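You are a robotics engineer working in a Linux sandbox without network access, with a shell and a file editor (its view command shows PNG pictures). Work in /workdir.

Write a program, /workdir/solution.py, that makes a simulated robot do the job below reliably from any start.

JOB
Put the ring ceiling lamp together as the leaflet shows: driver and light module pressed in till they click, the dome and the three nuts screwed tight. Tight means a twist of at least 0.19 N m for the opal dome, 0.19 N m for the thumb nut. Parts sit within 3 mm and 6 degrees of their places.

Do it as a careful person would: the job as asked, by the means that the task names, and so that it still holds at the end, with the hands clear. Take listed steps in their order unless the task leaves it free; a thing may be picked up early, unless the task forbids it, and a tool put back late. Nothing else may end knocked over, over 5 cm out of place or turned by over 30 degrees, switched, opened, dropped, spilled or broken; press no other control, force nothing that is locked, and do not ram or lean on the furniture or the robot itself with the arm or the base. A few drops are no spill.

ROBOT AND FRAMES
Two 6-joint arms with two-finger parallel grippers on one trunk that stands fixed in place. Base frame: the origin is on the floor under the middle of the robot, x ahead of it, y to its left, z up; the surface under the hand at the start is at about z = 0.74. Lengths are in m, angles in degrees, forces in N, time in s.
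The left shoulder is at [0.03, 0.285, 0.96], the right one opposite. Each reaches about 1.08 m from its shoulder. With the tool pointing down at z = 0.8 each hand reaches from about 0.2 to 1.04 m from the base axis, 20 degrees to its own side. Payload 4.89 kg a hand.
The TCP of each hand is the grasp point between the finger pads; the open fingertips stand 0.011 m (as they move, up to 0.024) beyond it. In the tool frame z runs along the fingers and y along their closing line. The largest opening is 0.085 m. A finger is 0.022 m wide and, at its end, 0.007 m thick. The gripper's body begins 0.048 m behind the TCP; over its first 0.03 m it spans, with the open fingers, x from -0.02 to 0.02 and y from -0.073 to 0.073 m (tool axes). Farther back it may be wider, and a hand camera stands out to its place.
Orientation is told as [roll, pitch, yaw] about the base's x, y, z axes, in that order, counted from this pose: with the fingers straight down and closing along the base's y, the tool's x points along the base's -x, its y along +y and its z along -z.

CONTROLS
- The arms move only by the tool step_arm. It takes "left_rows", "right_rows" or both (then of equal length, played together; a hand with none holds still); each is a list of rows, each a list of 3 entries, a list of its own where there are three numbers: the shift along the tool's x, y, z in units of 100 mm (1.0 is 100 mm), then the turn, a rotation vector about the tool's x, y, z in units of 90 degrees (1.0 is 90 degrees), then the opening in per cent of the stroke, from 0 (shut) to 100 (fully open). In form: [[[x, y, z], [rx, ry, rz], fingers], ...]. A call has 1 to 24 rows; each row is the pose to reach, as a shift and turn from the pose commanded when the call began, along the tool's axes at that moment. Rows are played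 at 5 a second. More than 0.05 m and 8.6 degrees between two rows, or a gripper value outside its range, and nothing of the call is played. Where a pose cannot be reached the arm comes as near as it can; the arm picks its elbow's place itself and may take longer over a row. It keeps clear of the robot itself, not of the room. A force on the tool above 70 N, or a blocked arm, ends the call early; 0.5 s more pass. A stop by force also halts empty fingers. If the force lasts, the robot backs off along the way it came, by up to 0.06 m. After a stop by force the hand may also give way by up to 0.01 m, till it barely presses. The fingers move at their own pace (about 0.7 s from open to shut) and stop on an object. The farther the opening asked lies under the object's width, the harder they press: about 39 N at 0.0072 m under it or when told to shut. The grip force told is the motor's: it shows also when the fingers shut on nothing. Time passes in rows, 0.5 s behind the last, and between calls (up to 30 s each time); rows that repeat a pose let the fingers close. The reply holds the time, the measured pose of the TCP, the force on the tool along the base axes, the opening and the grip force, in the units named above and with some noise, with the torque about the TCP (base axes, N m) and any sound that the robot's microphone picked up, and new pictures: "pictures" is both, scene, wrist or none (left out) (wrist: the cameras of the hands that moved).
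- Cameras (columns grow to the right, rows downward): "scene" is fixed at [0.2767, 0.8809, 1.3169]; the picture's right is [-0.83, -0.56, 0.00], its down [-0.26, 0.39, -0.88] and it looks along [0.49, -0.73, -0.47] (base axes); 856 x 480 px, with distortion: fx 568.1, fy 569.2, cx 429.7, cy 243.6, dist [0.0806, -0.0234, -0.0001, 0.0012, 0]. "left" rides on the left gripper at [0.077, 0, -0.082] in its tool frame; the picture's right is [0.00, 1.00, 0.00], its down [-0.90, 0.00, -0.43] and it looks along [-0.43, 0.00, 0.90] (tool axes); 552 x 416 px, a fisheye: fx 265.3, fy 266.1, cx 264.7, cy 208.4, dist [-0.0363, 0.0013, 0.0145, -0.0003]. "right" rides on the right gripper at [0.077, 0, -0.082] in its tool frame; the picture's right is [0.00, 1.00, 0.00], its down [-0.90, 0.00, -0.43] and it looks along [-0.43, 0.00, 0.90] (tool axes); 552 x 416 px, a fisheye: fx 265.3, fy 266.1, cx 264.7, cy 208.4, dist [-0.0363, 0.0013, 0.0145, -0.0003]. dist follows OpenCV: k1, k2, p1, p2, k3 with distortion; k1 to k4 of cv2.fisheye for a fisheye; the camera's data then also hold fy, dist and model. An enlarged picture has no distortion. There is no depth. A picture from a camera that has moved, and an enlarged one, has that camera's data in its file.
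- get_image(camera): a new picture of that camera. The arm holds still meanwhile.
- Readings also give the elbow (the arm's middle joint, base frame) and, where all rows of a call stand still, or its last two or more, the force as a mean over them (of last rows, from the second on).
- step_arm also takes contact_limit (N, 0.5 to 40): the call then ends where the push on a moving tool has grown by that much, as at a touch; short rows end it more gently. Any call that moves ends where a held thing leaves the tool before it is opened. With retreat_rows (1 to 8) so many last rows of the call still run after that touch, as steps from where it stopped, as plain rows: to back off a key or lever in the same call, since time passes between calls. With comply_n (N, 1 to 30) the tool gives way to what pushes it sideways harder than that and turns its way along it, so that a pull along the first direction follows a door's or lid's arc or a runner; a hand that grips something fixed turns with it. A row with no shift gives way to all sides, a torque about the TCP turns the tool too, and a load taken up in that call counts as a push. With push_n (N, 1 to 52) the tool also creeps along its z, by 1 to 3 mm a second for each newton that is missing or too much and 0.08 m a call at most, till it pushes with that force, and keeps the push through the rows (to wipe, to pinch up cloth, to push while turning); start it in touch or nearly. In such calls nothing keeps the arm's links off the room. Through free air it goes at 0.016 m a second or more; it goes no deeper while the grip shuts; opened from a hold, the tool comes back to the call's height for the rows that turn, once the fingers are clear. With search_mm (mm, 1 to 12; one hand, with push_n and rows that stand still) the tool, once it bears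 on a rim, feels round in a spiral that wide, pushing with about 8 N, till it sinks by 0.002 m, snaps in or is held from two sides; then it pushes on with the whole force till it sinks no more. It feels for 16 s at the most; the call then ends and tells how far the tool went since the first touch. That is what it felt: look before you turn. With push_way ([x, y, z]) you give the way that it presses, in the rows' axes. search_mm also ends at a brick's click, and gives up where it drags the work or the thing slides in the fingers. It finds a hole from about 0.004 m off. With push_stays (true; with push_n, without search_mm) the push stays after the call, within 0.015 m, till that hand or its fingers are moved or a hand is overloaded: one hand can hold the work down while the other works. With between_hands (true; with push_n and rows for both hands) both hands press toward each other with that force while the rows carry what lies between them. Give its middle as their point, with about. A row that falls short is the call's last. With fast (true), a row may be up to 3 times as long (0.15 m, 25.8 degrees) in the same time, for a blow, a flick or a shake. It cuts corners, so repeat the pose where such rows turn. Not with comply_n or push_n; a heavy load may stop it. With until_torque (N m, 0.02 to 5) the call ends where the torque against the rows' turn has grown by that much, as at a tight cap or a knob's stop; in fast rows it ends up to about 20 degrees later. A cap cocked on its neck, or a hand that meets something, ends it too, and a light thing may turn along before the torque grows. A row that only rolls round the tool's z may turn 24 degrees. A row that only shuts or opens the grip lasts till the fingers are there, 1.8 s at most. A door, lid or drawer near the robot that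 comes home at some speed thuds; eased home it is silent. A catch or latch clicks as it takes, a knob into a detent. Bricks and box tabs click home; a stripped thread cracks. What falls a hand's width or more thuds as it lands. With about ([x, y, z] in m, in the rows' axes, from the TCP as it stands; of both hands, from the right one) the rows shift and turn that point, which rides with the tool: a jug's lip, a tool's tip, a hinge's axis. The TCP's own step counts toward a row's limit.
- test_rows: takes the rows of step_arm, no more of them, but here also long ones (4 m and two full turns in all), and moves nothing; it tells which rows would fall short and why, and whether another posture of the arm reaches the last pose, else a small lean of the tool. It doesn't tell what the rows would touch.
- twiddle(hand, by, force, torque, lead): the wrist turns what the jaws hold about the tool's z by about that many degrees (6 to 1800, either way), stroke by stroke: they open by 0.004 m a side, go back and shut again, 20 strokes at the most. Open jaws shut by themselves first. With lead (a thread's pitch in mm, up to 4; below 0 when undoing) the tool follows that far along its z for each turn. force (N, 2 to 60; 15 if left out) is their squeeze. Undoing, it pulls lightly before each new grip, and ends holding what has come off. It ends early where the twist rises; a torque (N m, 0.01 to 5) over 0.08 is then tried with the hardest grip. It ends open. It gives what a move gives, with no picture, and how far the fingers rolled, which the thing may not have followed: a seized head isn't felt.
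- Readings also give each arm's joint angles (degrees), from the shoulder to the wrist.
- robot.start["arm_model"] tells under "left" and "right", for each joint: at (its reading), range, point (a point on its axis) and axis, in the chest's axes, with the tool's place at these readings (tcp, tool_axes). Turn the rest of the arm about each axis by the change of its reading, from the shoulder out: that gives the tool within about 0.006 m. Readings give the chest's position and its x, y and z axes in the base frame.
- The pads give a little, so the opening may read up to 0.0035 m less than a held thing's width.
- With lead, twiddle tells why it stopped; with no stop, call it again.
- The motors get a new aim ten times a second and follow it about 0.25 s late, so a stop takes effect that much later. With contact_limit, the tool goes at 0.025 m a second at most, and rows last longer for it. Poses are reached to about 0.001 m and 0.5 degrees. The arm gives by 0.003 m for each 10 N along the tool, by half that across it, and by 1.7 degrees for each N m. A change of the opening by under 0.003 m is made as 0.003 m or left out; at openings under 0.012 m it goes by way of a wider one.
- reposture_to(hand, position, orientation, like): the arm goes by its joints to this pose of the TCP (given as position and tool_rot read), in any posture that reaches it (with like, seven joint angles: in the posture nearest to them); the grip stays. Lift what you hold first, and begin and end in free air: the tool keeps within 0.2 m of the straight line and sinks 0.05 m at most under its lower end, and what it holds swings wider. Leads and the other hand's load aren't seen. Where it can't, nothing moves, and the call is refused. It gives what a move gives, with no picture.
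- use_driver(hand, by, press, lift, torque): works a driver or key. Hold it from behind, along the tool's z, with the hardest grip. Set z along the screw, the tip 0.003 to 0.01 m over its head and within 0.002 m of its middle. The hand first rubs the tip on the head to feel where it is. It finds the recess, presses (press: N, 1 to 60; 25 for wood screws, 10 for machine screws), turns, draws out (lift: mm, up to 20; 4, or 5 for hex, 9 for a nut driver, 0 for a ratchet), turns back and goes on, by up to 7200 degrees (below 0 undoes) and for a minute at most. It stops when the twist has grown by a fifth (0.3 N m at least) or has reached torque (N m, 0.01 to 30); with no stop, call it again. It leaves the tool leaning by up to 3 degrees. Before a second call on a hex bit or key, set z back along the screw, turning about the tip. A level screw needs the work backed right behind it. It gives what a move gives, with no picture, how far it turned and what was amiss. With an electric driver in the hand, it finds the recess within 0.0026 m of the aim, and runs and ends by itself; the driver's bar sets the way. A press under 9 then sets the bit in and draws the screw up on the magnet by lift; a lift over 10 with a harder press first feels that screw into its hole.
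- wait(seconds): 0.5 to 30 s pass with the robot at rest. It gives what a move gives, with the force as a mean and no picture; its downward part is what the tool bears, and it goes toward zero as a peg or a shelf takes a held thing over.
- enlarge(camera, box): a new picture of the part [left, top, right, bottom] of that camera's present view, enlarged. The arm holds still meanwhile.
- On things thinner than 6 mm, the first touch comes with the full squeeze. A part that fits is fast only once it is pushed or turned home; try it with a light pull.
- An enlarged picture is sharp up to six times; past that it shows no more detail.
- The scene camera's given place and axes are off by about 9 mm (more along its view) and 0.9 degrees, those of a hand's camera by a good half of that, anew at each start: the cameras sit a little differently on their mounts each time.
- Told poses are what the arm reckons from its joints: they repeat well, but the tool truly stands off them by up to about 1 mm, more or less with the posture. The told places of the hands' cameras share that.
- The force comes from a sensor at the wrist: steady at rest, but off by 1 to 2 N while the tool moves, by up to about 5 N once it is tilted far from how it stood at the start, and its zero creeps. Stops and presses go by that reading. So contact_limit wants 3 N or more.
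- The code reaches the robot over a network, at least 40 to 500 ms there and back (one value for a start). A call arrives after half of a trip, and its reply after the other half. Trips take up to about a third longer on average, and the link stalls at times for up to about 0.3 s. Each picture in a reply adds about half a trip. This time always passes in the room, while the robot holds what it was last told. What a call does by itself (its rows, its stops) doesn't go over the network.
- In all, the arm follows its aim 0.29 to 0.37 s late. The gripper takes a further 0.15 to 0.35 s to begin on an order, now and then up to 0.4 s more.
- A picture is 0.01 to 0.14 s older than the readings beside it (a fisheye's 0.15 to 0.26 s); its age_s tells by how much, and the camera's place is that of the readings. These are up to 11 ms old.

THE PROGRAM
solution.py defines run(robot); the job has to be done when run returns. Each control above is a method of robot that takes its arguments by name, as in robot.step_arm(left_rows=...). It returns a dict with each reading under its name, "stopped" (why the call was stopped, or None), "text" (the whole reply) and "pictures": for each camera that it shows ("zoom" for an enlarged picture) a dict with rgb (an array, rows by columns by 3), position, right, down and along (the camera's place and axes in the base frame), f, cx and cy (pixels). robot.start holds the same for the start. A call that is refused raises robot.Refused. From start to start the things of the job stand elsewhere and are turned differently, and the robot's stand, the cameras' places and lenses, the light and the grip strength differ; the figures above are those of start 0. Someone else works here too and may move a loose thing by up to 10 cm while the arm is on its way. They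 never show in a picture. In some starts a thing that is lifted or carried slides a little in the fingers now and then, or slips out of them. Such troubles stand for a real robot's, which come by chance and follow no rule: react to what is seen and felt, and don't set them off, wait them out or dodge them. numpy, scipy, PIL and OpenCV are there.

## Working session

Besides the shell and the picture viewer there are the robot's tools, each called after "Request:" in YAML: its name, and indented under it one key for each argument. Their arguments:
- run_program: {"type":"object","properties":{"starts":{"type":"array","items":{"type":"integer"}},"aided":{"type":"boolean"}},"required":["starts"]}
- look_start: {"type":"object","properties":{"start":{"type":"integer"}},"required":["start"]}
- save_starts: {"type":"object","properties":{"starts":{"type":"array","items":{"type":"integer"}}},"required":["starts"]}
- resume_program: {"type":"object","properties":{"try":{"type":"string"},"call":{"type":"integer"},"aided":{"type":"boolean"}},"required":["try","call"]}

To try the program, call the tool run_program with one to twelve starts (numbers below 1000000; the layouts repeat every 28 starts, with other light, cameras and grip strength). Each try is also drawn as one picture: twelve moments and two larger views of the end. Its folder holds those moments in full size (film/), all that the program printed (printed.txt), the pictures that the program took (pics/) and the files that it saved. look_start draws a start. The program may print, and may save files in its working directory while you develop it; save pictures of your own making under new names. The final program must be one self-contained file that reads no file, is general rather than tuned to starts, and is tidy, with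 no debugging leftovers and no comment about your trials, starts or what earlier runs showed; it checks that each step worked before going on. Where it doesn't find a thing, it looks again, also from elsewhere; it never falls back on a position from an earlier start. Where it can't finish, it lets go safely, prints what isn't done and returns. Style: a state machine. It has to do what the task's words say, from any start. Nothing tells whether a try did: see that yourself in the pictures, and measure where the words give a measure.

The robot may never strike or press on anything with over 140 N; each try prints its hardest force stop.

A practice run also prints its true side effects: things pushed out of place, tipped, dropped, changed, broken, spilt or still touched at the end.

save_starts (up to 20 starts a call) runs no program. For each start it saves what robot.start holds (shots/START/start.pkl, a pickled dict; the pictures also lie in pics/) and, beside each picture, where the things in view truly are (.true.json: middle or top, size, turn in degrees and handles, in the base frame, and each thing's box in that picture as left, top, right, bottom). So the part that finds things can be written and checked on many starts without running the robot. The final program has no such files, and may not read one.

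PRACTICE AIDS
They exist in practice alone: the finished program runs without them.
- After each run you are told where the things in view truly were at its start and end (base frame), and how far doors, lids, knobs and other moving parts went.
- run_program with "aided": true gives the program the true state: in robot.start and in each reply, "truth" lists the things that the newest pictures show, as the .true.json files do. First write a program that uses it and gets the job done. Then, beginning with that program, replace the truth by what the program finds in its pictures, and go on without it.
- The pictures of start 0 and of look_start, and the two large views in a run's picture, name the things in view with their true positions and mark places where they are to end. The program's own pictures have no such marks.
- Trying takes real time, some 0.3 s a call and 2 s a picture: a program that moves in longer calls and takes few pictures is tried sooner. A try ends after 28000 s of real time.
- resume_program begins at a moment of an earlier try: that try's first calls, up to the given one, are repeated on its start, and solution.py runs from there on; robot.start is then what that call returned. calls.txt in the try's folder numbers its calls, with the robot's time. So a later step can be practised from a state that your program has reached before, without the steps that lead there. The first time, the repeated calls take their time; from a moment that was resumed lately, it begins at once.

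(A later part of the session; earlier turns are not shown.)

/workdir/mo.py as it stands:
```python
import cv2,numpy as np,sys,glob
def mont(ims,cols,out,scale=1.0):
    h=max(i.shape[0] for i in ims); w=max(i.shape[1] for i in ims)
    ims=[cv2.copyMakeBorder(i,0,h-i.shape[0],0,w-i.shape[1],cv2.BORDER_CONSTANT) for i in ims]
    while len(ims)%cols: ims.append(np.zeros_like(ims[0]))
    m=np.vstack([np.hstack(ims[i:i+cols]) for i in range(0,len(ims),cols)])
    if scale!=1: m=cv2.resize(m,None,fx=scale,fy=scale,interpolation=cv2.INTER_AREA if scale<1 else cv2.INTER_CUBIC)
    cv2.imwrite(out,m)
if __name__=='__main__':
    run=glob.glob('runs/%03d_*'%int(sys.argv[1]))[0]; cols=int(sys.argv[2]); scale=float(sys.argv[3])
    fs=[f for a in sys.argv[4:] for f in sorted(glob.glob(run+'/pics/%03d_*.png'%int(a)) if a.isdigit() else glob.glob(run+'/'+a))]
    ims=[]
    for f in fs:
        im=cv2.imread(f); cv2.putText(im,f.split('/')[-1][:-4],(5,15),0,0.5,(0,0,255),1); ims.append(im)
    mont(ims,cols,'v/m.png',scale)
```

```bash
cd /workdir; sed -n 288,340p src/g_job.py; for a in "030_start58 194" "036_start140 210" "037_start168 224" "045_start71 373" "036_start140 402" "036_start140 466"; do echo "== $a"; python3 mc.py $a | tail -9 | cut -c1-170; done
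```

```text
    def choose(self):
        bench = self.bench
        if self.done == len(STEPS):
            return State.FINISH
        bench.things = [thing for thing in bench.things if any(map(thing.may_be, self.missing))]
        blocking, candidates = bench.in_the_way(), self.candidates(self.step.shape)
        if not blocking and bench.lamp_shift().any():
            return State.DRAW_LAMP
        if not blocking and isinstance(self.step.shape, Ring):
            blocking = bench.overhung(self.left, STEPS[:self.done + 1])
        if not blocking and candidates and self.step.shape is PLATE:
            blocking = bench.lying_on(candidates[0])
        if not blocking + candidates:
            return State.SURVEY
        self.thing, self.aside = (blocking + candidates)[0], bool(blocking)
        return State.LOOK

    def draw_lamp(self):
        hand, lamp, shift = self.use(self.left), self.bench.lamp, self.bench.lamp_shift()
        shift, self.bench.goal = unit(shift) * min(np.linalg.norm(shift), 0.07), None
        stud = max(lamp.pose.out(lamp.shape.studs.studs), key=lambda point: point @ shift)
        grip = hand.facing(stud + (STUD_TOP - 0.008 + fingertip(2 * STUD_RADIUS)) * UP, 0, 90.0)
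        hand.asked = 0.04
        self.travel(hand, grip.at_height(self.ceiling))
        if hand.go(grip, step=0.005, contact_limit=5):
            hand.fingers(0.0)
            if hand.opening > STUD_RADIUS:
                hand.go(hand.aim.shifted(shift), step=0.005)
        hand.fingers(0.04)
        return State.INSPECT

    def look(self):
        bench, thing = self.bench, self.thing
        hand = self.use(self.nearer(thing))
        height, aside = (0.22 if thing.shape.wheel else TRAVEL), 70.0 * thing.failed_looks
        view = self.look_from(hand, hand.viewpoint(thing.pose.p, height, aside))
        bench.note(view, self.missing)
        thing = self.thing = min((other for other in bench.things if other.is_at(thing)), default=None,
                                 key=lambda other: apart(other.pose.p, thing.pose.p) - (other is thing))
        if thing is None:
            return State.CHOOSE
        shapes, others = [thing.shape], bench.others(thing, sure=True)
        if not thing.shape.wheel:
            view = hand.view(thing.pose.out((DRIVER if thing.shape.colour == GREY else NUT).bounds(0.025)))
            shapes = [shape for shape in self.missing if not shape.wheel and shape.colour == thing.shape.colour]
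        place = thing.pose.at_height(bench.table + bench.lamp.shape.floor * bench.in_lamp(thing)).p
        found = identify(view, shapes, place, 0.032 if thing.failed_looks else 0.016, others)
        if thing.sure and thing.shape in ON_SIDE:
            known = spot(view, thing.shape, thing.pose, 0.008, others, turned=False)
            found = known if known.share > found.share - 0.08 else found
        return State.CIRCLE if thing.shape.wheel and found.share < 0.7 else self.accept(found)

    def circle(self):
== 030_start58 194
SEARCH 2 ('light module', [0.668, 0.02, 0.74], False) [0.834 0.129 0.74 ] (slip light module on its head)
CHOOSE 2 ('light module', [0.668, 0.02, 0.74], False) [0.834 0.129 0.74 ] (slip light module on its head)
LOOK 2 ('light module', [0.655, 0.016, 0.74], False) [0.834 0.129 0.74 ] (slip light module on its head)
PICK 2 ('light module on its head', [0.656, 0.016, 0.74], False) [0.834 0.129 0.74 ] (slip light module on its head)
SET_DOWN 2 ('light module on its side', [0.656, 0.016, 0.74], False) [0.834 0.129 0.74 ] (slip light module on its head)
PUT_DOWN 2 ('light module on its side', [0.656, 0.016, 0.74], False) [0.834 0.129 0.74 ] (slip light module on its head)
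FINISH 2 ('light module on its side', [0.656, 0.016, 0.74], False) [0.834 0.129 0.74 ] (slip light module on its head)
Not done: light module, dome, small ring, sleeve, sleeve, sleeve, large ring, nut, nut, nut
('030_start58', 194, 2, ['(slip driver)', '(slip driver on its side)', '(moved light module)', '(slip light module on its head)'], 12, 3.6106892630000003)
== 036_start140 210
SET_DOWN 0 ('driver on its head', [0.586, 0.195, 0.74], False) [0.83  0.122 0.74 ] (slip driver on its head)
CHOOSE 0 ('driver on its head', [0.58, 0.2, 0.74], False) [0.83  0.122 0.74 ] (slip driver on its head)
LOOK 0 ('driver on its head', [0.58, 0.2, 0.74], False) [0.83  0.122 0.74 ] (slip driver on its head)
PICK 0 ('driver on its head', [0.58, 0.2, 0.74], False) [0.83  0.122 0.74 ] (slip driver on its head)
SET_DOWN 0 ('driver on its side', [0.58, 0.2, 0.74], False) [0.83  0.122 0.74 ] (slip driver on its head)
PUT_DOWN 0 ('driver on its side', [0.58, 0.2, 0.74], False) [0.83  0.122 0.74 ] (slip driver on its head)
FINISH 0 ('driver on its side', [0.58, 0.2, 0.74], False) [0.83  0.122 0.74 ] (slip driver on its head)
Not done: driver, cover plate, light module, dome, small ring, sleeve, sleeve, sleeve, large ring, nut, nut, nut
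('036_start140', 210, 0, ['(slip driver on its head)'], 4, 2.304942113)
== 037_start168 224
SET_DOWN 0 ('driver on its head', [0.629, 0.195, 0.74], False) [0.83  0.122 0.74 ] (slip driver on its head)
CHOOSE 0 ('driver on its head', [0.58, 0.2, 0.74], False) [0.83  0.122 0.74 ] (slip driver on its head)
LOOK 0 ('driver on its head', [0.58, 0.2, 0.74], False) [0.83  0.122 0.74 ] (slip driver on its head)
PICK 0 ('driver on its head', [0.58, 0.2, 0.74], False) [0.83  0.122 0.74 ] (slip driver on its head)
SET_DOWN 0 ('driver on its side', [0.58, 0.2, 0.74], False) [0.83  0.122 0.74 ] (slip driver on its head)
PUT_DOWN 0 ('driver on its side', [0.58, 0.2, 0.74], False) [0.83  0.122 0.74 ] (slip driver on its head)
FINISH 0 ('driver on its side', [0.58, 0.2, 0.74], False) [0.83  0.122 0.74 ] (slip driver on its head)
Not done: driver, cover plate, light module, dome, small ring, sleeve, sleeve, sleeve, large ring, nut, nut, nut
('037_start168', 224, 0, ['(slip sleeve on its side)', '(slip driver on its head)'], 4, 2.602893891)
== 045_start71 373
LOOK 4 ('nut', [1.018, 0.026, 0.74], True) [0.809 0.07  0.74 ] (slip nut on its head)
CHOOSE 4 None [0.809 0.07  0.74 ] (moved nut)
LOOK 4 ('nut', [0.821, -0.131, 0.74], True) [0.809 0.07  0.74 ] (moved nut)
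PICK 4 ('nut on its head', [0.821, -0.132, 0.74], True) [0.809 0.07  0.74 ] (moved nut)
SET_DOWN 4 ('nut on its side', [0.821, -0.132, 0.74], True) [0.809 0.07  0.74 ] (moved nut)
PUT_DOWN 4 ('nut on its side', [0.821, -0.132, 0.74], True) [0.809 0.07  0.74 ] (moved nut)
FINISH 4 ('nut on its side', [0.821, -0.132, 0.74], True) [0.809 0.07  0.74 ] (moved nut)
Not done: small ring, sleeve, sleeve, sleeve, large ring, nut, nut, nut
('045_start71', 373, 4, ['(slip nut)', '(slip nut on its head)', '(moved nut)'], 9, 4.316210276)
== 036_start140 402
SEARCH 0 ('sleeve', [0.702, 0.079, 0.74], True) [0.858 0.103 0.74 ] (slip sleeve on its head)
CHOOSE 0 ('sleeve', [0.702, 0.079, 0.74], True) [0.858 0.103 0.74 ] (slip sleeve on its head)
LOOK 0 ('sleeve', [0.739, 0.087, 0.74], True) [0.858 0.103 0.74 ] (slip sleeve on its head)
PICK 0 ('sleeve on its head', [0.738, 0.086, 0.74], True) [0.858 0.103 0.74 ] (slip sleeve on its head)
SET_DOWN 0 ('sleeve on its side', [0.738, 0.086, 0.74], True) [0.858 0.103 0.74 ] (slip sleeve on its head)
PUT_DOWN 0 ('sleeve on its side', [0.738, 0.086, 0.74], True) [0.858 0.103 0.74 ] (slip sleeve on its head)
FINISH 0 ('sleeve on its side', [0.738, 0.086, 0.74], True) [0.858 0.103 0.74 ] (slip sleeve on its head)
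Not done: driver, cover plate, light module, dome, small ring, sleeve, sleeve, sleeve, large ring, nut, nut, nut
('036_start140', 402, 0, ['(slip sleeve on its head)'], 2, 3.1653156129999998)
== 036_start140 466
SEARCH 0 ('sleeve', [0.702, 0.079, 0.74], True) [0.858 0.103 0.74 ] (slip sleeve on its head)
CHOOSE 0 ('sleeve', [0.702, 0.079, 0.74], True) [0.858 0.103 0.74 ] (slip sleeve on its head)
LOOK 0 ('sleeve', [0.74, 0.081, 0.74], True) [0.858 0.103 0.74 ] (slip sleeve on its head)
PICK 0 ('sleeve on its head', [0.74, 0.08, 0.74], True) [0.858 0.103 0.74 ] (slip sleeve on its head)
SET_DOWN 0 ('sleeve on its side', [0.74, 0.08, 0.74], True) [0.858 0.103 0.74 ] (slip sleeve on its head)
PUT_DOWN 0 ('sleeve on its side', [0.74, 0.08, 0.74], True) [0.858 0.103 0.74 ] (slip sleeve on its head)
FINISH 0 ('sleeve on its side', [0.74, 0.08, 0.74], True) [0.858 0.103 0.74 ] (slip sleeve on its head)
Not done: driver, cover plate, light module, dome, small ring, sleeve, sleeve, sleeve, large ring, nut, nut, nut
('036_start140', 466, 0, ['(slip sleeve on its head)'], 2, 2.9981963130000002)
```

```bash
cd /workdir; for a in "030_start60 260" "045_start80 574" "030_start58 578" "032_start84 588" "040_start52 626" "030_start56 640" "032_start84 652" "037_start170 674"; do echo "== $a"; python3 mc.py $a | tail -7 | cut -c1-170; done; grep -n "def plan_view" -A25 off.py
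```

```text
== 030_start60 260
LOOK 7 ('nut', [0.482, -0.015, 0.74], False) [0.797 0.064 0.74 ] (moved nut)
CHOOSE 7 ('nut', [0.483, -0.015, 0.74], False) [0.797 0.064 0.74 ] (moved nut)
GIVE_UP 7 ('nut', [0.483, -0.015, 0.74], False) [0.797 0.064 0.74 ] (moved nut)
PUT_DOWN 7 ('nut', [0.483, -0.015, 0.74], False) [0.797 0.064 0.74 ] (moved nut)
FINISH 7 ('nut', [0.483, -0.015, 0.74], False) [0.797 0.064 0.74 ] (moved nut)
Not done: sleeve, large ring, nut, nut, nut
('030_start60', 260, 7, ['(slip light module)', '(moved small ring)', '(moved sleeve)', '(moved nut)', '(moved nut)'], 18, 126.440560934)
== 045_start80 574
LOOK 11 ('nut on its side', [0.762, -0.052, 0.74], False) [0.801 0.092 0.74 ] (moved nut)
PICK 11 ('nut on its side', [0.762, -0.052, 0.74], False) [0.801 0.092 0.74 ] (moved nut)
SET_DOWN 11 ('nut on its side', [0.762, -0.052, 0.74], False) [0.801 0.092 0.74 ] (moved nut)
PUT_DOWN 11 ('nut on its side', [0.762, -0.052, 0.74], False) [0.801 0.092 0.74 ] (moved nut)
FINISH 11 ('nut on its side', [0.762, -0.052, 0.74], False) [0.801 0.092 0.74 ] (moved nut)
Not done: nut
('045_start80', 574, 11, ['(slip nut on its side)', 'lamp pushed nut on its side', 'lamp pushed nut on its side', '(slip dome)', '(moved sleeve)', '(moved nut)'], 24, 18.
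== 030_start58 578
LOOK 0 ('sleeve', [0.767, 0.179, 0.74], True) [0.87  0.103 0.74 ] (slip nut)
PICK 0 ('sleeve on its head', [0.768, 0.18, 0.74], True) [0.87  0.103 0.74 ] (slip nut)
SET_DOWN 0 ('sleeve on its side', [0.768, 0.18, 0.74], True) [0.87  0.103 0.74 ] (slip nut)
PUT_DOWN 0 ('sleeve on its side', [0.768, 0.18, 0.74], True) [0.87  0.103 0.74 ] (slip nut)
FINISH 0 ('sleeve on its side', [0.768, 0.18, 0.74], True) [0.87  0.103 0.74 ] (slip nut)
Not done: driver, cover plate, light module, dome, small ring, sleeve, sleeve, sleeve, large ring, nut, nut, nut
('030_start58', 578, 0, ['(slip cover plate)', '(slip light module on its head)', '(moved nut)', '(slip sleeve on its head)', '(slip nut)'], 7, 3.5659884010000003)
== 032_start84 588
LOOK 2 ('light module', [0.777, -0.089, 0.74], False) [0.83  0.122 0.74 ] (slip light module on its head)
PICK 2 ('light module on its head', [0.778, -0.088, 0.74], False) [0.83  0.122 0.74 ] (slip light module on its head)
SET_DOWN 2 ('light module on its side', [0.778, -0.088, 0.74], False) [0.83  0.122 0.74 ] (slip light module on its head)
PUT_DOWN 2 ('light module on its side', [0.778, -0.088, 0.74], False) [0.83  0.122 0.74 ] (slip light module on its head)
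FINISH 2 ('light module on its side', [0.778, -0.088, 0.74], False) [0.83  0.122 0.74 ] (slip light module on its head)
Not done: light module, dome, small ring, sleeve, sleeve, sleeve, large ring, nut, nut, nut
('032_start84', 588, 2, ['(slip cover plate)', '(slip light module on its head)'], 7, 3.6265171919999997)
== 040_start52 626
LOOK 2 ('light module', [0.984, -0.072, 0.74], False) [0.792 0.024 0.74 ] (slip light module on its side)
PICK 2 ('light module on its side', [0.983, -0.072, 0.74], False) [0.792 0.024 0.74 ] (slip light module on its side)
SET_DOWN 2 ('light module on its side', [0.983, -0.072, 0.74], False) [0.792 0.024 0.74 ] (slip light module on its side)
PUT_DOWN 2 ('light module on its side', [0.983, -0.072, 0.74], False) [0.792 0.024 0.74 ] (slip light module on its side)
FINISH 2 ('light module on its side', [0.983, -0.072, 0.74], False) [0.792 0.024 0.74 ] (slip light module on its side)
Not done: light module, dome, small ring, sleeve, sleeve, sleeve, large ring, nut, nut, nut
('040_start52', 626, 2, ['(moved nut)', '(moved nut)', '(moved driver)', '(slip driver on its head)', '(slip cover plate)', '(slip light module on its side)'], 12, 4.0882
== 030_start56 640
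LOOK 4 ('nut', [0.817, -0.074, 0.74], True) [0.83  0.128 0.74 ] (slip nut on its head)
PICK 4 ('nut on its head', [0.817, -0.074, 0.74], True) [0.83  0.128 0.74 ] (slip nut on its head)
SET_DOWN 4 ('nut on its side', [0.817, -0.074, 0.74], True) [0.83  0.128 0.74 ] (slip nut on its head)
PUT_DOWN 4 ('nut on its side', [0.817, -0.074, 0.74], True) [0.83  0.128 0.74 ] (slip nut on its head)
FINISH 4 ('nut on its side', [0.817, -0.074, 0.74], True) [0.83  0.128 0.74 ] (slip nut on its head)
Not done: small ring, sleeve, sleeve, sleeve, large ring, nut, nut, nut
('030_start56', 640, 4, ['(slip driver)', '(moved light module)', '(slip dome)', '(slip dome)', '(slip dome)', '(slip dome)', '(slip dome)', '(slip dome)', '(slip nut on 
== 032_start84 652
LOOK 0 ('driver', [0.643, 0.186, 0.74], False) [0.83  0.122 0.74 ] (moved driver on its head)
PICK 0 ('driver on its head', [0.643, 0.186, 0.74], False) [0.83  0.122 0.74 ] (moved driver on its head)
SET_DOWN 0 ('driver on its side', [0.643, 0.186, 0.74], False) [0.83  0.122 0.74 ] (moved driver on its head)
PUT_DOWN 0 ('driver on its side', [0.643, 0.186, 0.74], False) [0.83  0.122 0.74 ] (moved driver on its head)
FINISH 0 ('driver on its side', [0.643, 0.186, 0.74], False) [0.83  0.122 0.74 ] (moved driver on its head)
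Not done: driver, cover plate, light module, dome, small ring, sleeve, sleeve, sleeve, large ring, nut, nut, nut
('032_start84', 652, 0, ['(slip sleeve on its head)', '(slip driver on its head)', '(slip driver on its side)', '(slip driver on its head)', '(moved driver on its head)',
== 037_start170 674
LOOK 0 ('driver', [0.742, -0.058, 0.74], False) [0.835 0.13  0.74 ] (slip driver on its head)
PICK 0 ('driver on its head', [0.742, -0.058, 0.74], False) [0.835 0.13  0.74 ] (slip driver on its head)
SET_DOWN 0 ('driver on its side', [0.742, -0.058, 0.74], False) [0.835 0.13  0.74 ] (slip driver on its head)
PUT_DOWN 0 ('driver on its side', [0.742, -0.058, 0.74], False) [0.835 0.13  0.74 ] (slip driver on its head)
FINISH 0 ('driver on its side', [0.742, -0.058, 0.74], False) [0.835 0.13  0.74 ] (slip driver on its head)
Not done: driver, cover plate, light module, dome, small ring, sleeve, sleeve, sleeve, large ring, nut, nut, nut
('037_start170', 674, 0, ['(slip cover plate)', '(moved cover plate)', '(slip driver on its head)'], 7, 2.487569189)
40:def plan_view(job,out='v/m.png'):
41-    b=job.bench; im=np.zeros(GRID.shape[:2]+(3,),np.uint8); im[b.beyond<0]=(120,150,160); im[b.top]=(150,180,190)
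42-    for t in b.others():
43-        for c,i,o,lo,hi in t.shape.tubes:
44-            u=cells_of(t.pose.out(c)); cv2.circle(im,tuple((u*16).astype(int)),int(o/CELL*16),(0,0,255) if t.sure else (255,0,0),1,cv2.LINE_AA,4)
45-    cv2.imwrite(out,cv2.resize(im[::-1,::-1],None,fx=1.5,fy=1.5))
```

```bash
cd /workdir; cat src/b_shapes.py
```

```text
# ---------------------------------------------------------------------------------------------
# The parts' shapes. Each has its origin in the middle of its foot.
# ---------------------------------------------------------------------------------------------

GREY, BRASS, ANY = 0, 1, 2      # what changes at an edge: brightness, yellowness or either
NEAR, FAR, ALL = 1, -1, 0       # the half of a circle that makes an edge, seen from the camera

STUD_CIRCLE, STUD_RADIUS, STUD_TOP = 0.0662, 0.003, 0.112
STUD_ANGLES = (90.0, 210.0, 330.0)
STUDS = [STUD_CIRCLE * heading(angle) for angle in STUD_ANGLES]
WINDOWS = range(30, 360, 60)    # the hand's yaws at which its knuckles pass between the studs
MIDDLE = np.zeros(3)
PAD = 0.004                     # how far behind the fingertips a grip's place lies


def edge_rows(points, tangents, outward, channel, sign, keyed):
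    """Edge points as rows: point, tangent, outward direction, channel, sign, keyed.

    The sign tells whether the channel rises (1) or falls (-1) outward, or either (0).
    Keyed edges are those that tell how the part is turned about its axis.
    """
    count = len(points)
    return np.c_[points, np.broadcast_to(tangents, (count, 3)), np.broadcast_to(outward, (count, 3)),
                 np.tile([channel, sign, keyed], (count, 1))]


def circle(eye, centre, radius, z, count, half, channel, sign):
    angles = (np.arange(count) + 0.5) * 2 * np.pi / count
    outward = np.c_[np.cos(angles), np.sin(angles), np.zeros(count)]
    points = centre + radius * outward + z * UP
    rows = edge_rows(points, np.cross(UP, outward), outward, channel, sign, centre.any())
    return rows if half == ALL else rows[half * np.sum(unit(eye - points) * outward, 1) > 0.03]


def flanks(eye, centre, radius, low, high, count, channel, sign):
    """The two sides of an upright cylinder."""
    spread = np.degrees(np.arccos(min(radius / max(apart(eye, centre), 1e-6), 1.0)))
    rows = []
    for side in (1, -1):
        outward = heading(bearing(eye - centre) + side * spread)
        points = centre + radius * outward + np.linspace(low, high, count)[:, None] * UP
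        rows.append(edge_rows(points, UP, outward, channel, sign, centre.any()))
    return np.vstack(rows)[:2 * count * (apart(eye, centre) > 0.2 * (eye[2] - high) + radius)]


def line(start, end, outward, count, channel, sign):
    return edge_rows(np.linspace(start, end, count), unit(np.subtract(end, start)), outward, channel, sign, True)


def outline(eye, cloud, count, channel, sign):
    """The outline of the convex body that a cloud of points spans."""
    middle = cloud.mean(0)
    seen = (cloud - eye) @ turn(lean_of(unit(middle - eye)))
    flat = (seen[:, :2] / seen[:, 2:]).astype(np.float32)
    order = cv2.convexHull(flat, returnPoints=False)[:, 0]
    order = np.r_[order, order[0]]
    run = np.r_[0, np.cumsum(np.linalg.norm(np.diff(flat[order], axis=0), axis=1))]
    stops = (np.arange(count) + 0.5) * run[-1] / count
    k = np.searchsorted(run, stops) - 1
    chords = cloud[order[k + 1]] - cloud[order[k]]
    points = cloud[order[k]] + chords * ((stops - run[k]) / (run[k + 1] - run[k]))[:, None]
    return edge_rows(points, unit(chords), unit(points - middle), channel, sign, False)


def lathe(profile, sides=48):
    angles = np.arange(sides) * 2 * np.pi / sides
    return np.vstack([np.c_[r * np.cos(angles), r * np.sin(angles), np.full(sides, z)] for r, z in profile])


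class Shape:
    """What the eye and the hand need to know of a part.

    tubes: upright tubes that enclose it; blinds: those that can hide its own edges;
    width: where it is gripped; tips: how high above its foot the fingertips go then;
    slack: how much wider the fingers open to let go of it in the lamp;
    period: the least turn about its axis after which it looks the same, 0 if it is round;
    face: the height at which most of it shows from above;
    marked: whether a label, a spot or a hole tells its top (1) or its underside (-1) from the other face;
    patch: half the length and width of a patch around that mark, and the channel in which it shows;
    proof: the share of its edges that has to be found to be sure of it;
    frame: the part's own pose in this shape's frame.
    """
    name, radius, height, width, tips, period = "", 0.0, 0.0, 0.0, 0.0, 0.0
    colour, face, slack, marked, patch, blinds, frame = GREY, 0.012, 0.011, 0, (), (), Pose()

    @property
    def part(self):
        """The same part standing upright."""
        return self

    @property
    def wheel(self):
        """Whether it is one of the large round parts."""
        return self.radius > 0.05

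    @property
    def proof(self):
        return 0.55 if self.wheel else 0.7 if self.colour == BRASS else 0.8

    @property
    def tubes(self):
        return [(MIDDLE, -1.0, self.radius, 0.0, self.height)]

    def pinches(self, final):
        """The place, the hand's yaw and the width of each way to take it. Only `final` ones fit into the lamp."""
        return [(MIDDLE, yaw, self.width) for yaw in range(0, 360, 15)]

    def grips(self, final, lean):
        """The same with the tool leaning either way about its closing line: pads' place, yaw, tilt and width."""
        tips = self.tips if final else min(self.tips, 0.008) + 0.01 * np.sin(np.radians(lean))
        return [(place + (tips + PAD * np.cos(np.radians(lean))) * UP, yaw, tilt, width)
                for place, yaw, width in self.pinches(final) for tilt in {lean, -lean}]

    def snatches(self):
        """Low grips from all sides, also off its middle, for where there is little room."""
        grips = []
        for yaw, tilt, off in itertools.product(range(0, 360, 15), range(-36, 37, 9), (-0.007, 0.0, 0.007)):
            back = turn(tilt * heading(yaw + 90)) @ UP
            place = off * heading(yaw) + (0.0025 + 0.011 * np.hypot(*back[:2]) + PAD * back[2]) * UP
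            if (self.height / 2 * UP - place) @ back + PAD > 0.003:
                grips.append((place, yaw, tilt, round(np.ptp(self.cloud @ heading(yaw + 90)), 3)))
        return grips

    def bounds(self, margin):
        return lathe([(self.radius + margin, 0.0), (self.radius + margin, self.height)], 12)

    def bears_mark(self, shade):
        """Whether a face shows the mark; `shade` reads one of a picture's channels at points of that face."""
        length, width, channel = self.patch
        values = shade(lattice(1.0, 0.05) * [length, width, 0.0], channel).reshape(41, 41)
        return np.std(ndimage.gaussian_filter(values, 1.0) - ndimage.gaussian_filter(values, 4.0)) > 0.055


class Canopy(Shape):
    name, radius, height, period = "canopy", 0.0852, STUD_TOP, 360.0
    inner, floor, wall, boss, face = 0.0811, 0.005, 0.027, 0.0069, 0.014
    blinds = [(MIDDLE, inner, radius, 0.0, wall)] + [(stud, -1.0, 0.0069, 0.0, 0.0273) for stud in STUDS] + [
        (stud, -1.0, STUD_RADIUS, 0.0, STUD_TOP - 0.002) for stud in STUDS]
    tubes = [(MIDDLE, -1.0, radius, 0.0, 0.012)] + blinds

    def edges(self, eye):
        rows = [circle(eye, MIDDLE, self.radius, self.wall, 70, FAR, GREY, 1),
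                circle(eye, MIDDLE, self.radius, 0.0, 70, NEAR, GREY, 1),
                circle(eye, MIDDLE, self.inner, self.wall, 70, NEAR, GREY, -1),
                circle(eye, MIDDLE, self.inner, self.floor, 70, FAR, GREY, -1)]
        for stud in STUDS:
            rows += [flanks(eye, stud, self.boss, 0.008, 0.024, 4, GREY, 1),
                     circle(eye, stud, self.boss, self.floor, 12, NEAR, GREY, 1),
                     circle(eye, stud, self.boss, 0.0273, 12, FAR, GREY, 1)]
        return np.vstack(rows + [Clip().edges(eye), Studs(0.04).edges(eye)])


class Clip(Shape):
    """The walls on the canopy's floor that take the driver."""
    name, blinds = "clip", Canopy.blinds

    def edges(self, eye):
        rows = []
        for x, (wall, sign) in itertools.product((1, -1), ((0.0, 1), (0.0028, -1))):
            end, side = x * (0.0337 + wall), 0.0166 + wall
            rows.append(line((end, -0.012, 0.0116), (end, 0.012, 0.0116), (x, 0, 0), 5, GREY, sign))
            rows += [line((x * 0.018, y * side, 0.0116), (x * 0.03, y * side, 0.0116), (0, y, 0), 3, GREY, sign)
                     for y in (1, -1)]
        return np.vstack(rows)


class Studs(Shape):
    """The canopy's studs, from the height at which they are bare."""
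    name, period = "studs", 120.0
    tip = lathe([(STUD_RADIUS, STUD_TOP - 0.004), (STUD_RADIUS, STUD_TOP - 0.0016), (0.0018, STUD_TOP)], 24)

    def __init__(self, bare, studs=STUDS):
        self.bare, self.studs = bare, studs

    def edges(self, eye):
        rows = []
        for stud in self.studs:
            tip = outline(eye, self.tip + stud, 20, ANY, 0)
            count = int(6 + 120 * (STUD_TOP - self.bare))
            rows += [flanks(eye, stud, STUD_RADIUS, self.bare + 0.001, STUD_TOP - 0.002, count, ANY, 0),
                     tip[tip[:, 2] > STUD_TOP - 0.0017]]
        rows = np.vstack(rows)
        rows[:, -1] = 1
        return rows


class Driver(Shape):
    name, radius, height, width, tips, period = "driver", 0.036, 0.0202, 0.066, 0.009, 180.0
    marked, patch = 1, (0.026, 0.011, GREY)
    cloud = np.vstack([0.002 * lathe([(np.cos(t), np.sin(t)) for t in np.linspace(-1.5, 1.5, 5)], 12) + corner
                       for corner in itertools.product((-0.031, 0.031), (-0.014, 0.014), (0.002, 0.0182))])
    tubes = [(np.array([x, 0.0, 0.0]), -1.0, 0.02, 0.0, 0.0202) for x in (-0.019, 0.0, 0.019)]

    def pinches(self, final):
        return [(MIDDLE, yaw, self.width if yaw % 180 else 0.032) for yaw in range(90, 361, 180 if final else 90)]

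    def edges(self, eye):
        rows = outline(eye, self.cloud, 90, ANY, 0)
        rows[:, -1] = 1
        return rows


class Plate(Shape):
    name, radius, height, width, tips, period = "cover plate", 0.0852, 0.0165, 0.0492, 0.0037, 120.0
    thickness, bore, face = 0.0034, 0.0204, 0.002
    blinds = [(MIDDLE, bore, width / 2, thickness, height)]
    tubes = [(MIDDLE, -1.0, radius, 0.0, thickness)] + blinds

    def pinches(self, final):
        return [(MIDDLE, yaw, self.width) for yaw in WINDOWS] if final else super().pinches(final)

    def edges(self, eye):
        return np.vstack([circle(eye, MIDDLE, self.radius, self.thickness, 80, FAR, GREY, 1),
                          circle(eye, MIDDLE, self.radius, 0.0, 80, NEAR, GREY, 1),
                          circle(eye, MIDDLE, self.width / 2, self.height, 36, ALL, BRASS, -1),
                          circle(eye, MIDDLE, self.bore, self.height, 36, ALL, BRASS, 1)]
                         + [circle(eye, hole, 0.0036, self.thickness, 20, NEAR, GREY, -1) for hole in STUDS]
                         + [circle(eye, hole, 0.0036, 0.0, 14, FAR, GREY, -1) for hole in STUDS])


class Module(Shape):
    name, radius, height, width, tips = "light module", 0.02, 0.0234, 0.04, 0.015
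    marked, patch = 1, (0.012, 0.012, BRASS)
    cloud = lathe([(0.018, 0.0), (0.02, 0.002), (0.02, 0.022), (0.019, 0.023)])

    def edges(self, eye):
        rows = [outline(eye, self.cloud, 60, ANY, 0)]
        if unit(eye)[2] > 0.35:
            rows += [circle(eye, MIDDLE, 0.00905, self.height, 36, ALL, BRASS, -1),
                     circle(eye, MIDDLE, 0.01705, 0.023, 20, ALL, GREY, 0)]
        if unit(eye)[2] < -0.25:
            rows.append(circle(eye, MIDDLE, 0.018, 0.0, 30, ALL, ANY, 0))
        return np.vstack(rows)


class Dome(Shape):
    name, radius, height, width, tips, slack = "dome", 0.0292, 0.04, 0.058, 0.016, 0.006
    cloud = lathe([(0.0293, 0.0), (0.0292, 0.026), (0.0286, 0.0276), (0.0267, 0.0302), (0.0237, 0.0333),
                   (0.0197, 0.0362), (0.012, 0.0388), (0.002, 0.04)])
    tubes = [(MIDDLE, -1.0, r, 0.0, top)
             for r, top in ((radius, 0.03), (0.0267, 0.0335), (0.0237, 0.0365), (0.02, 0.04))]

    def edges(self, eye):
        return outline(eye, self.cloud, 90, ANY, 0)


class Ring(Shape):
    height, width, tips, period = 0.0273, 0.011, 0.008, 120.0
    boss, boss_top, foot, face = 0.0077, 0.0218, 0.004, 0.018

    def __init__(self, name, radius):
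        self.name, self.radius = name, radius
        self.inner, self.outer = radius - 0.0108, radius - 0.0018
        self.blinds = [(MIDDLE, self.inner, self.outer, self.foot, self.height)] + [
            (stud, 0.0036, self.boss, 0.0, self.boss_top) for stud in STUDS]

    @property
    def tubes(self):
        spokes = [(r * heading(angle), -1.0, 0.004, 0.011, 0.02) for angle in STUD_ANGLES
                  for r in np.arange(0.076, self.inner, 0.007)]
        return [(MIDDLE, self.inner, self.radius, self.foot, self.height)] + self.blinds[1:] + spokes

    def pinches(self, final):
        angles = [stud + 60 + aside for stud in STUD_ANGLES for aside in (-24, 0, 24)]
        return [((self.radius - 0.0054) * heading(angle), angle + side, self.width)
                for angle in angles for side in (90, -90)]

    def edges(self, eye):
        rows = [circle(eye, MIDDLE, self.outer, self.height, 110, FAR, GREY, 1),
                circle(eye, MIDDLE, self.outer, self.height - 0.0016, 110, NEAR, GREY, 1),
                circle(eye, MIDDLE, self.inner, self.height, 110, NEAR, GREY, -1)]
        for stud in STUDS:
            rows += [flanks(eye, stud, self.boss, 0.003, 0.019, 5, GREY, 1),
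                     circle(eye, stud, self.boss, 0.0, 18, NEAR, GREY, 1),
                     circle(eye, stud, self.boss, self.boss_top, 18, FAR, GREY, 1),
                     circle(eye, stud, 0.0036, self.boss_top, 12, ALL, GREY, 1)]
        return np.vstack(rows)


class Rim(Shape):
    """A wheel without the edges that tell how it is turned."""

    def __init__(self, wheel):
        self.whole, self.name = wheel, wheel.name

    def edges(self, eye):
        rows = self.whole.edges(eye)
        return rows[rows[:, -1] == 0]


class Sleeve(Shape):
    name, radius, height, width, tips = "sleeve", 0.009, 0.026, 0.018, 0.008
    colour, marked, bore, countersink = BRASS, -1, 0.00365, 0.00465
    cloud = lathe([(0.0086, 0.0), (0.00895, 0.0004), (0.00895, 0.0256), (0.0086, 0.026)], 32)

    def edges(self, eye):
        rows = [outline(eye, self.cloud, 60, BRASS, -1)]
        if eye[2] > self.height:
            rows.append(circle(eye, MIDDLE, self.bore, self.height, 20, ALL, GREY, 1))
        if eye[2] < 0.0:
            rows += [circle(eye, MIDDLE, self.bore, 0.001, 20, ALL, ANY, 0),
                     circle(eye, MIDDLE, self.countersink, 0.0, 20, ALL, ANY, 0)]
        return np.vstack(rows)

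    def bears_mark(self, shade):
        inside, outside = (shade(lathe([(self.countersink + off, 0.0)]), GREY) for off in (-0.0003, 0.0005))
        return np.mean(np.abs(inside - outside)) > 0.1


class Nut(Shape):
    name, radius, height, width, tips, period = "nut", 0.0125, 0.018, 0.025, 0.005, 30.0
    colour, marked, patch = BRASS, -1, (0.005, 0.005, GREY)
    boss = lathe([(0.0085, 0.0), (0.0088, 0.0003), (0.0088, 0.0053)], 32)
    head = lathe([(0.0125, 0.0053), (0.0125, 0.016), (0.008, 0.0174), (0.001, 0.0178)], 12)
    cloud = np.vstack([boss, head])

    def edges(self, eye):
        rows = []
        for cloud, count, other in ((self.head, 72, (MIDDLE, -1.0, 0.0088, 0.0, 0.0053)),
                                    (self.boss, 48, (MIDDLE, -1.0, 0.0123, 0.0053, 0.016))):
            own = outline(eye, cloud, count, BRASS, -1)
            rows.append(own[~behind_tubes(own[:, :3] + 0.03 * unit(own[:, :3] - eye), eye, [other], 0.0003)])
        return np.vstack(rows)


class Tipped(Shape):
    """A small part that has toppled about this shape's y axis, from the lie in which it is `righted`."""
    tips = 0.008
    leans = {0: -38, 180: 52}       # by the hand's yaw; the side with the camera can lean less
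    clear = 0.0135                  # the least height of a grip's place at these leans

    def __init__(self, righted, lie, topple):
        self.righted, part = righted, righted.part
        axes = turn([0.0, -topple, 0.0]) @ spin(90.0 * (part is DRIVER))
        low, high = (part.cloud @ axes.T).min(0), (part.cloud @ axes.T).max(0)
        self.frame = Pose(-(low + high) / 2, axes).at_height(-low[2])
        self.cloud = self.frame.out(part.cloud)
        self.name, self.colour, self.width = f"{part.name} on its {lie}", part.colour, part.width
        self.radius, self.height = np.linalg.norm(self.cloud[:, :2], axis=1).max(), high[2] - low[2]
        self.period = 360.0 if righted is part else part.period
        self.hinges = np.arange(0.0, 360.0, self.period or 30.0)

    @property
    def part(self):
        return self.righted.part

    def edges(self, eye):
        rows = self.part.edges(self.frame.into(eye))
        return np.c_[self.frame.out(rows[:, :3]), rows[:, 3:6] @ self.frame.R.T, rows[:, 6:9] @ self.frame.R.T,
                     rows[:, 9:]]

    def grips(self, final, lean):
        """From a `final` grip the hand can turn the part up and set it down again."""
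        height = max(self.height / 2, self.clear)
        place = [min(self.cloud[:, 0].max() - self.clear, 0.0), 0.0, height]
        grips = [(spin(hinge) @ place, hinge + yaw, tilt, self.width) for hinge in self.hinges
                 for yaw in self.leans for tilt in ([self.leans[yaw]] if final else {lean, -lean})]
        by_ends = [(height * UP, yaw, tilt, np.ptp(self.cloud[:, 0])) for yaw in (90, 270) for tilt in {lean, -lean}]
        return grips if final else grips + by_ends

    def turned_up(self, held):
        """The pose in the tool frame of the righted shape, for a final grip with this pose of the tipped one."""
        hinge = 30 * round(bearing(held.R[2]) / 30)
        return held @ Pose(R=spin(hinge)) @ self.frame @ self.righted.frame.inverse()


CANOPY, DRIVER, PLATE, MODULE, DOME, SLEEVE, NUT = Canopy(), Driver(), Plate(), Module(), Dome(), Sleeve(), Nut()
SMALL_RING, LARGE_RING = Ring("small ring", 0.1), Ring("large ring", 0.13)
ON_SIDE = [Tipped(part, "side", 84.0 if part is NUT else 90.0) for part in (DRIVER, MODULE, DOME, NUT, SLEEVE)]
TIPPED = ON_SIDE + [Tipped(shape, "head", 180.0) for shape in ON_SIDE] + [Tipped(NUT, "rims", 57.0)]


# ---------------------------------------------------------------------------------------------
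# The leaflet's steps
# ---------------------------------------------------------------------------------------------

class Step:
    """A part's seat in the canopy's frame, and how it gets there.

    mouth, rest, seat: the heights of its foot where something begins to guide it, where it stops
    by itself and where it is home; yaws: how the hand may stand there, for a part whose own turn
    makes no difference; thread, torque: how far and how hard (N m) it is screwed in;
    proof: the share of its edges that shows it to be there, since an empty seat has some of them too.
    """

    def __init__(self, shape, mouth, rest, seat, at=MIDDLE, yaws=(), thread=0.0, torque=0.0, proof=0.45):
        self.shape, self.mouth, self.rest, self.yaws = shape, mouth, rest, yaws
        self.thread, self.torque, self.proof = thread, torque, proof
        self.seat = Pose(at + seat * UP)
        self.clicks = rest > seat and not thread


TIGHT = 0.19        # N m, for the dome and for a nut
STEPS = [Step(DRIVER, 0.0117, 0.0072, 0.0052, proof=0.87),
         Step(PLATE, STUD_TOP, 0.0277, 0.0277, proof=0.7),
         Step(MODULE, 0.0442, 0.0377, 0.0317, yaws=WINDOWS, proof=0.55),
         Step(DOME, 0.0442, 0.038, 0.034, yaws=WINDOWS, thread=540.0, torque=TIGHT + 0.06, proof=0.8),
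         Step(SMALL_RING, STUD_TOP, 0.0316, 0.0316),
         *[Step(SLEEVE, STUD_TOP, 0.054, 0.054, stud, yaws=(angle, angle + 180))
           for stud, angle in zip(STUDS, STUD_ANGLES)],
         Step(LARGE_RING, STUD_TOP, 0.08, 0.08),
         *[Step(NUT, STUD_TOP, 0.108, 0.102, stud, range(0, 360, 15), 2160.0, TIGHT + 0.01) for stud in STUDS]]


class Lamp(Shape):
    """The canopy with the parts of these steps on it."""
    name, height, period = "lamp", STUD_TOP, 360.0

    def __init__(self, steps):
        self.parts = [(CANOPY, MIDDLE)] + [(step.shape, step.seat.p) for step in steps]
        self.radius = max(shape.radius for shape, _ in self.parts)
        self.floor = max([CANOPY.floor] + [at[2] + PLATE.thickness for shape, at in self.parts if shape is PLATE])
        tops = [at[2] + (shape.boss_top if isinstance(shape, Ring) else shape.height)
                for shape, at in self.parts if shape in (SMALL_RING, SLEEVE, LARGE_RING)]
        capped = [at for shape, at in self.parts if shape is NUT]
        self.studs = Studs(max(tops + [0.035]), [stud for stud in STUDS if all(apart(stud, at) for at in capped)])

    def tubes_of(self, parts):
        return [(centre + at * [1, 1, 0], inner, outer, low + at[2], high + at[2])
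                for shape, at in parts for centre, inner, outer, low, high in shape.tubes]

    @property
    def tubes(self):
        return self.tubes_of(self.parts)

    def edges(self, eye):
        rows = []
        for index, (shape, at) in enumerate(self.parts):
            own = shape.edges(eye - at)
            own = own[~behind_tubes(own[:, :3], eye - at, shape.blinds, -0.0004)]
            own[:, :3] += at
            others = self.tubes_of(self.parts[:index] + self.parts[index + 1:])
            rows.append(own[~behind_tubes(own[:, :3], eye, others, 0.0004)])
        return np.vstack(rows)
```

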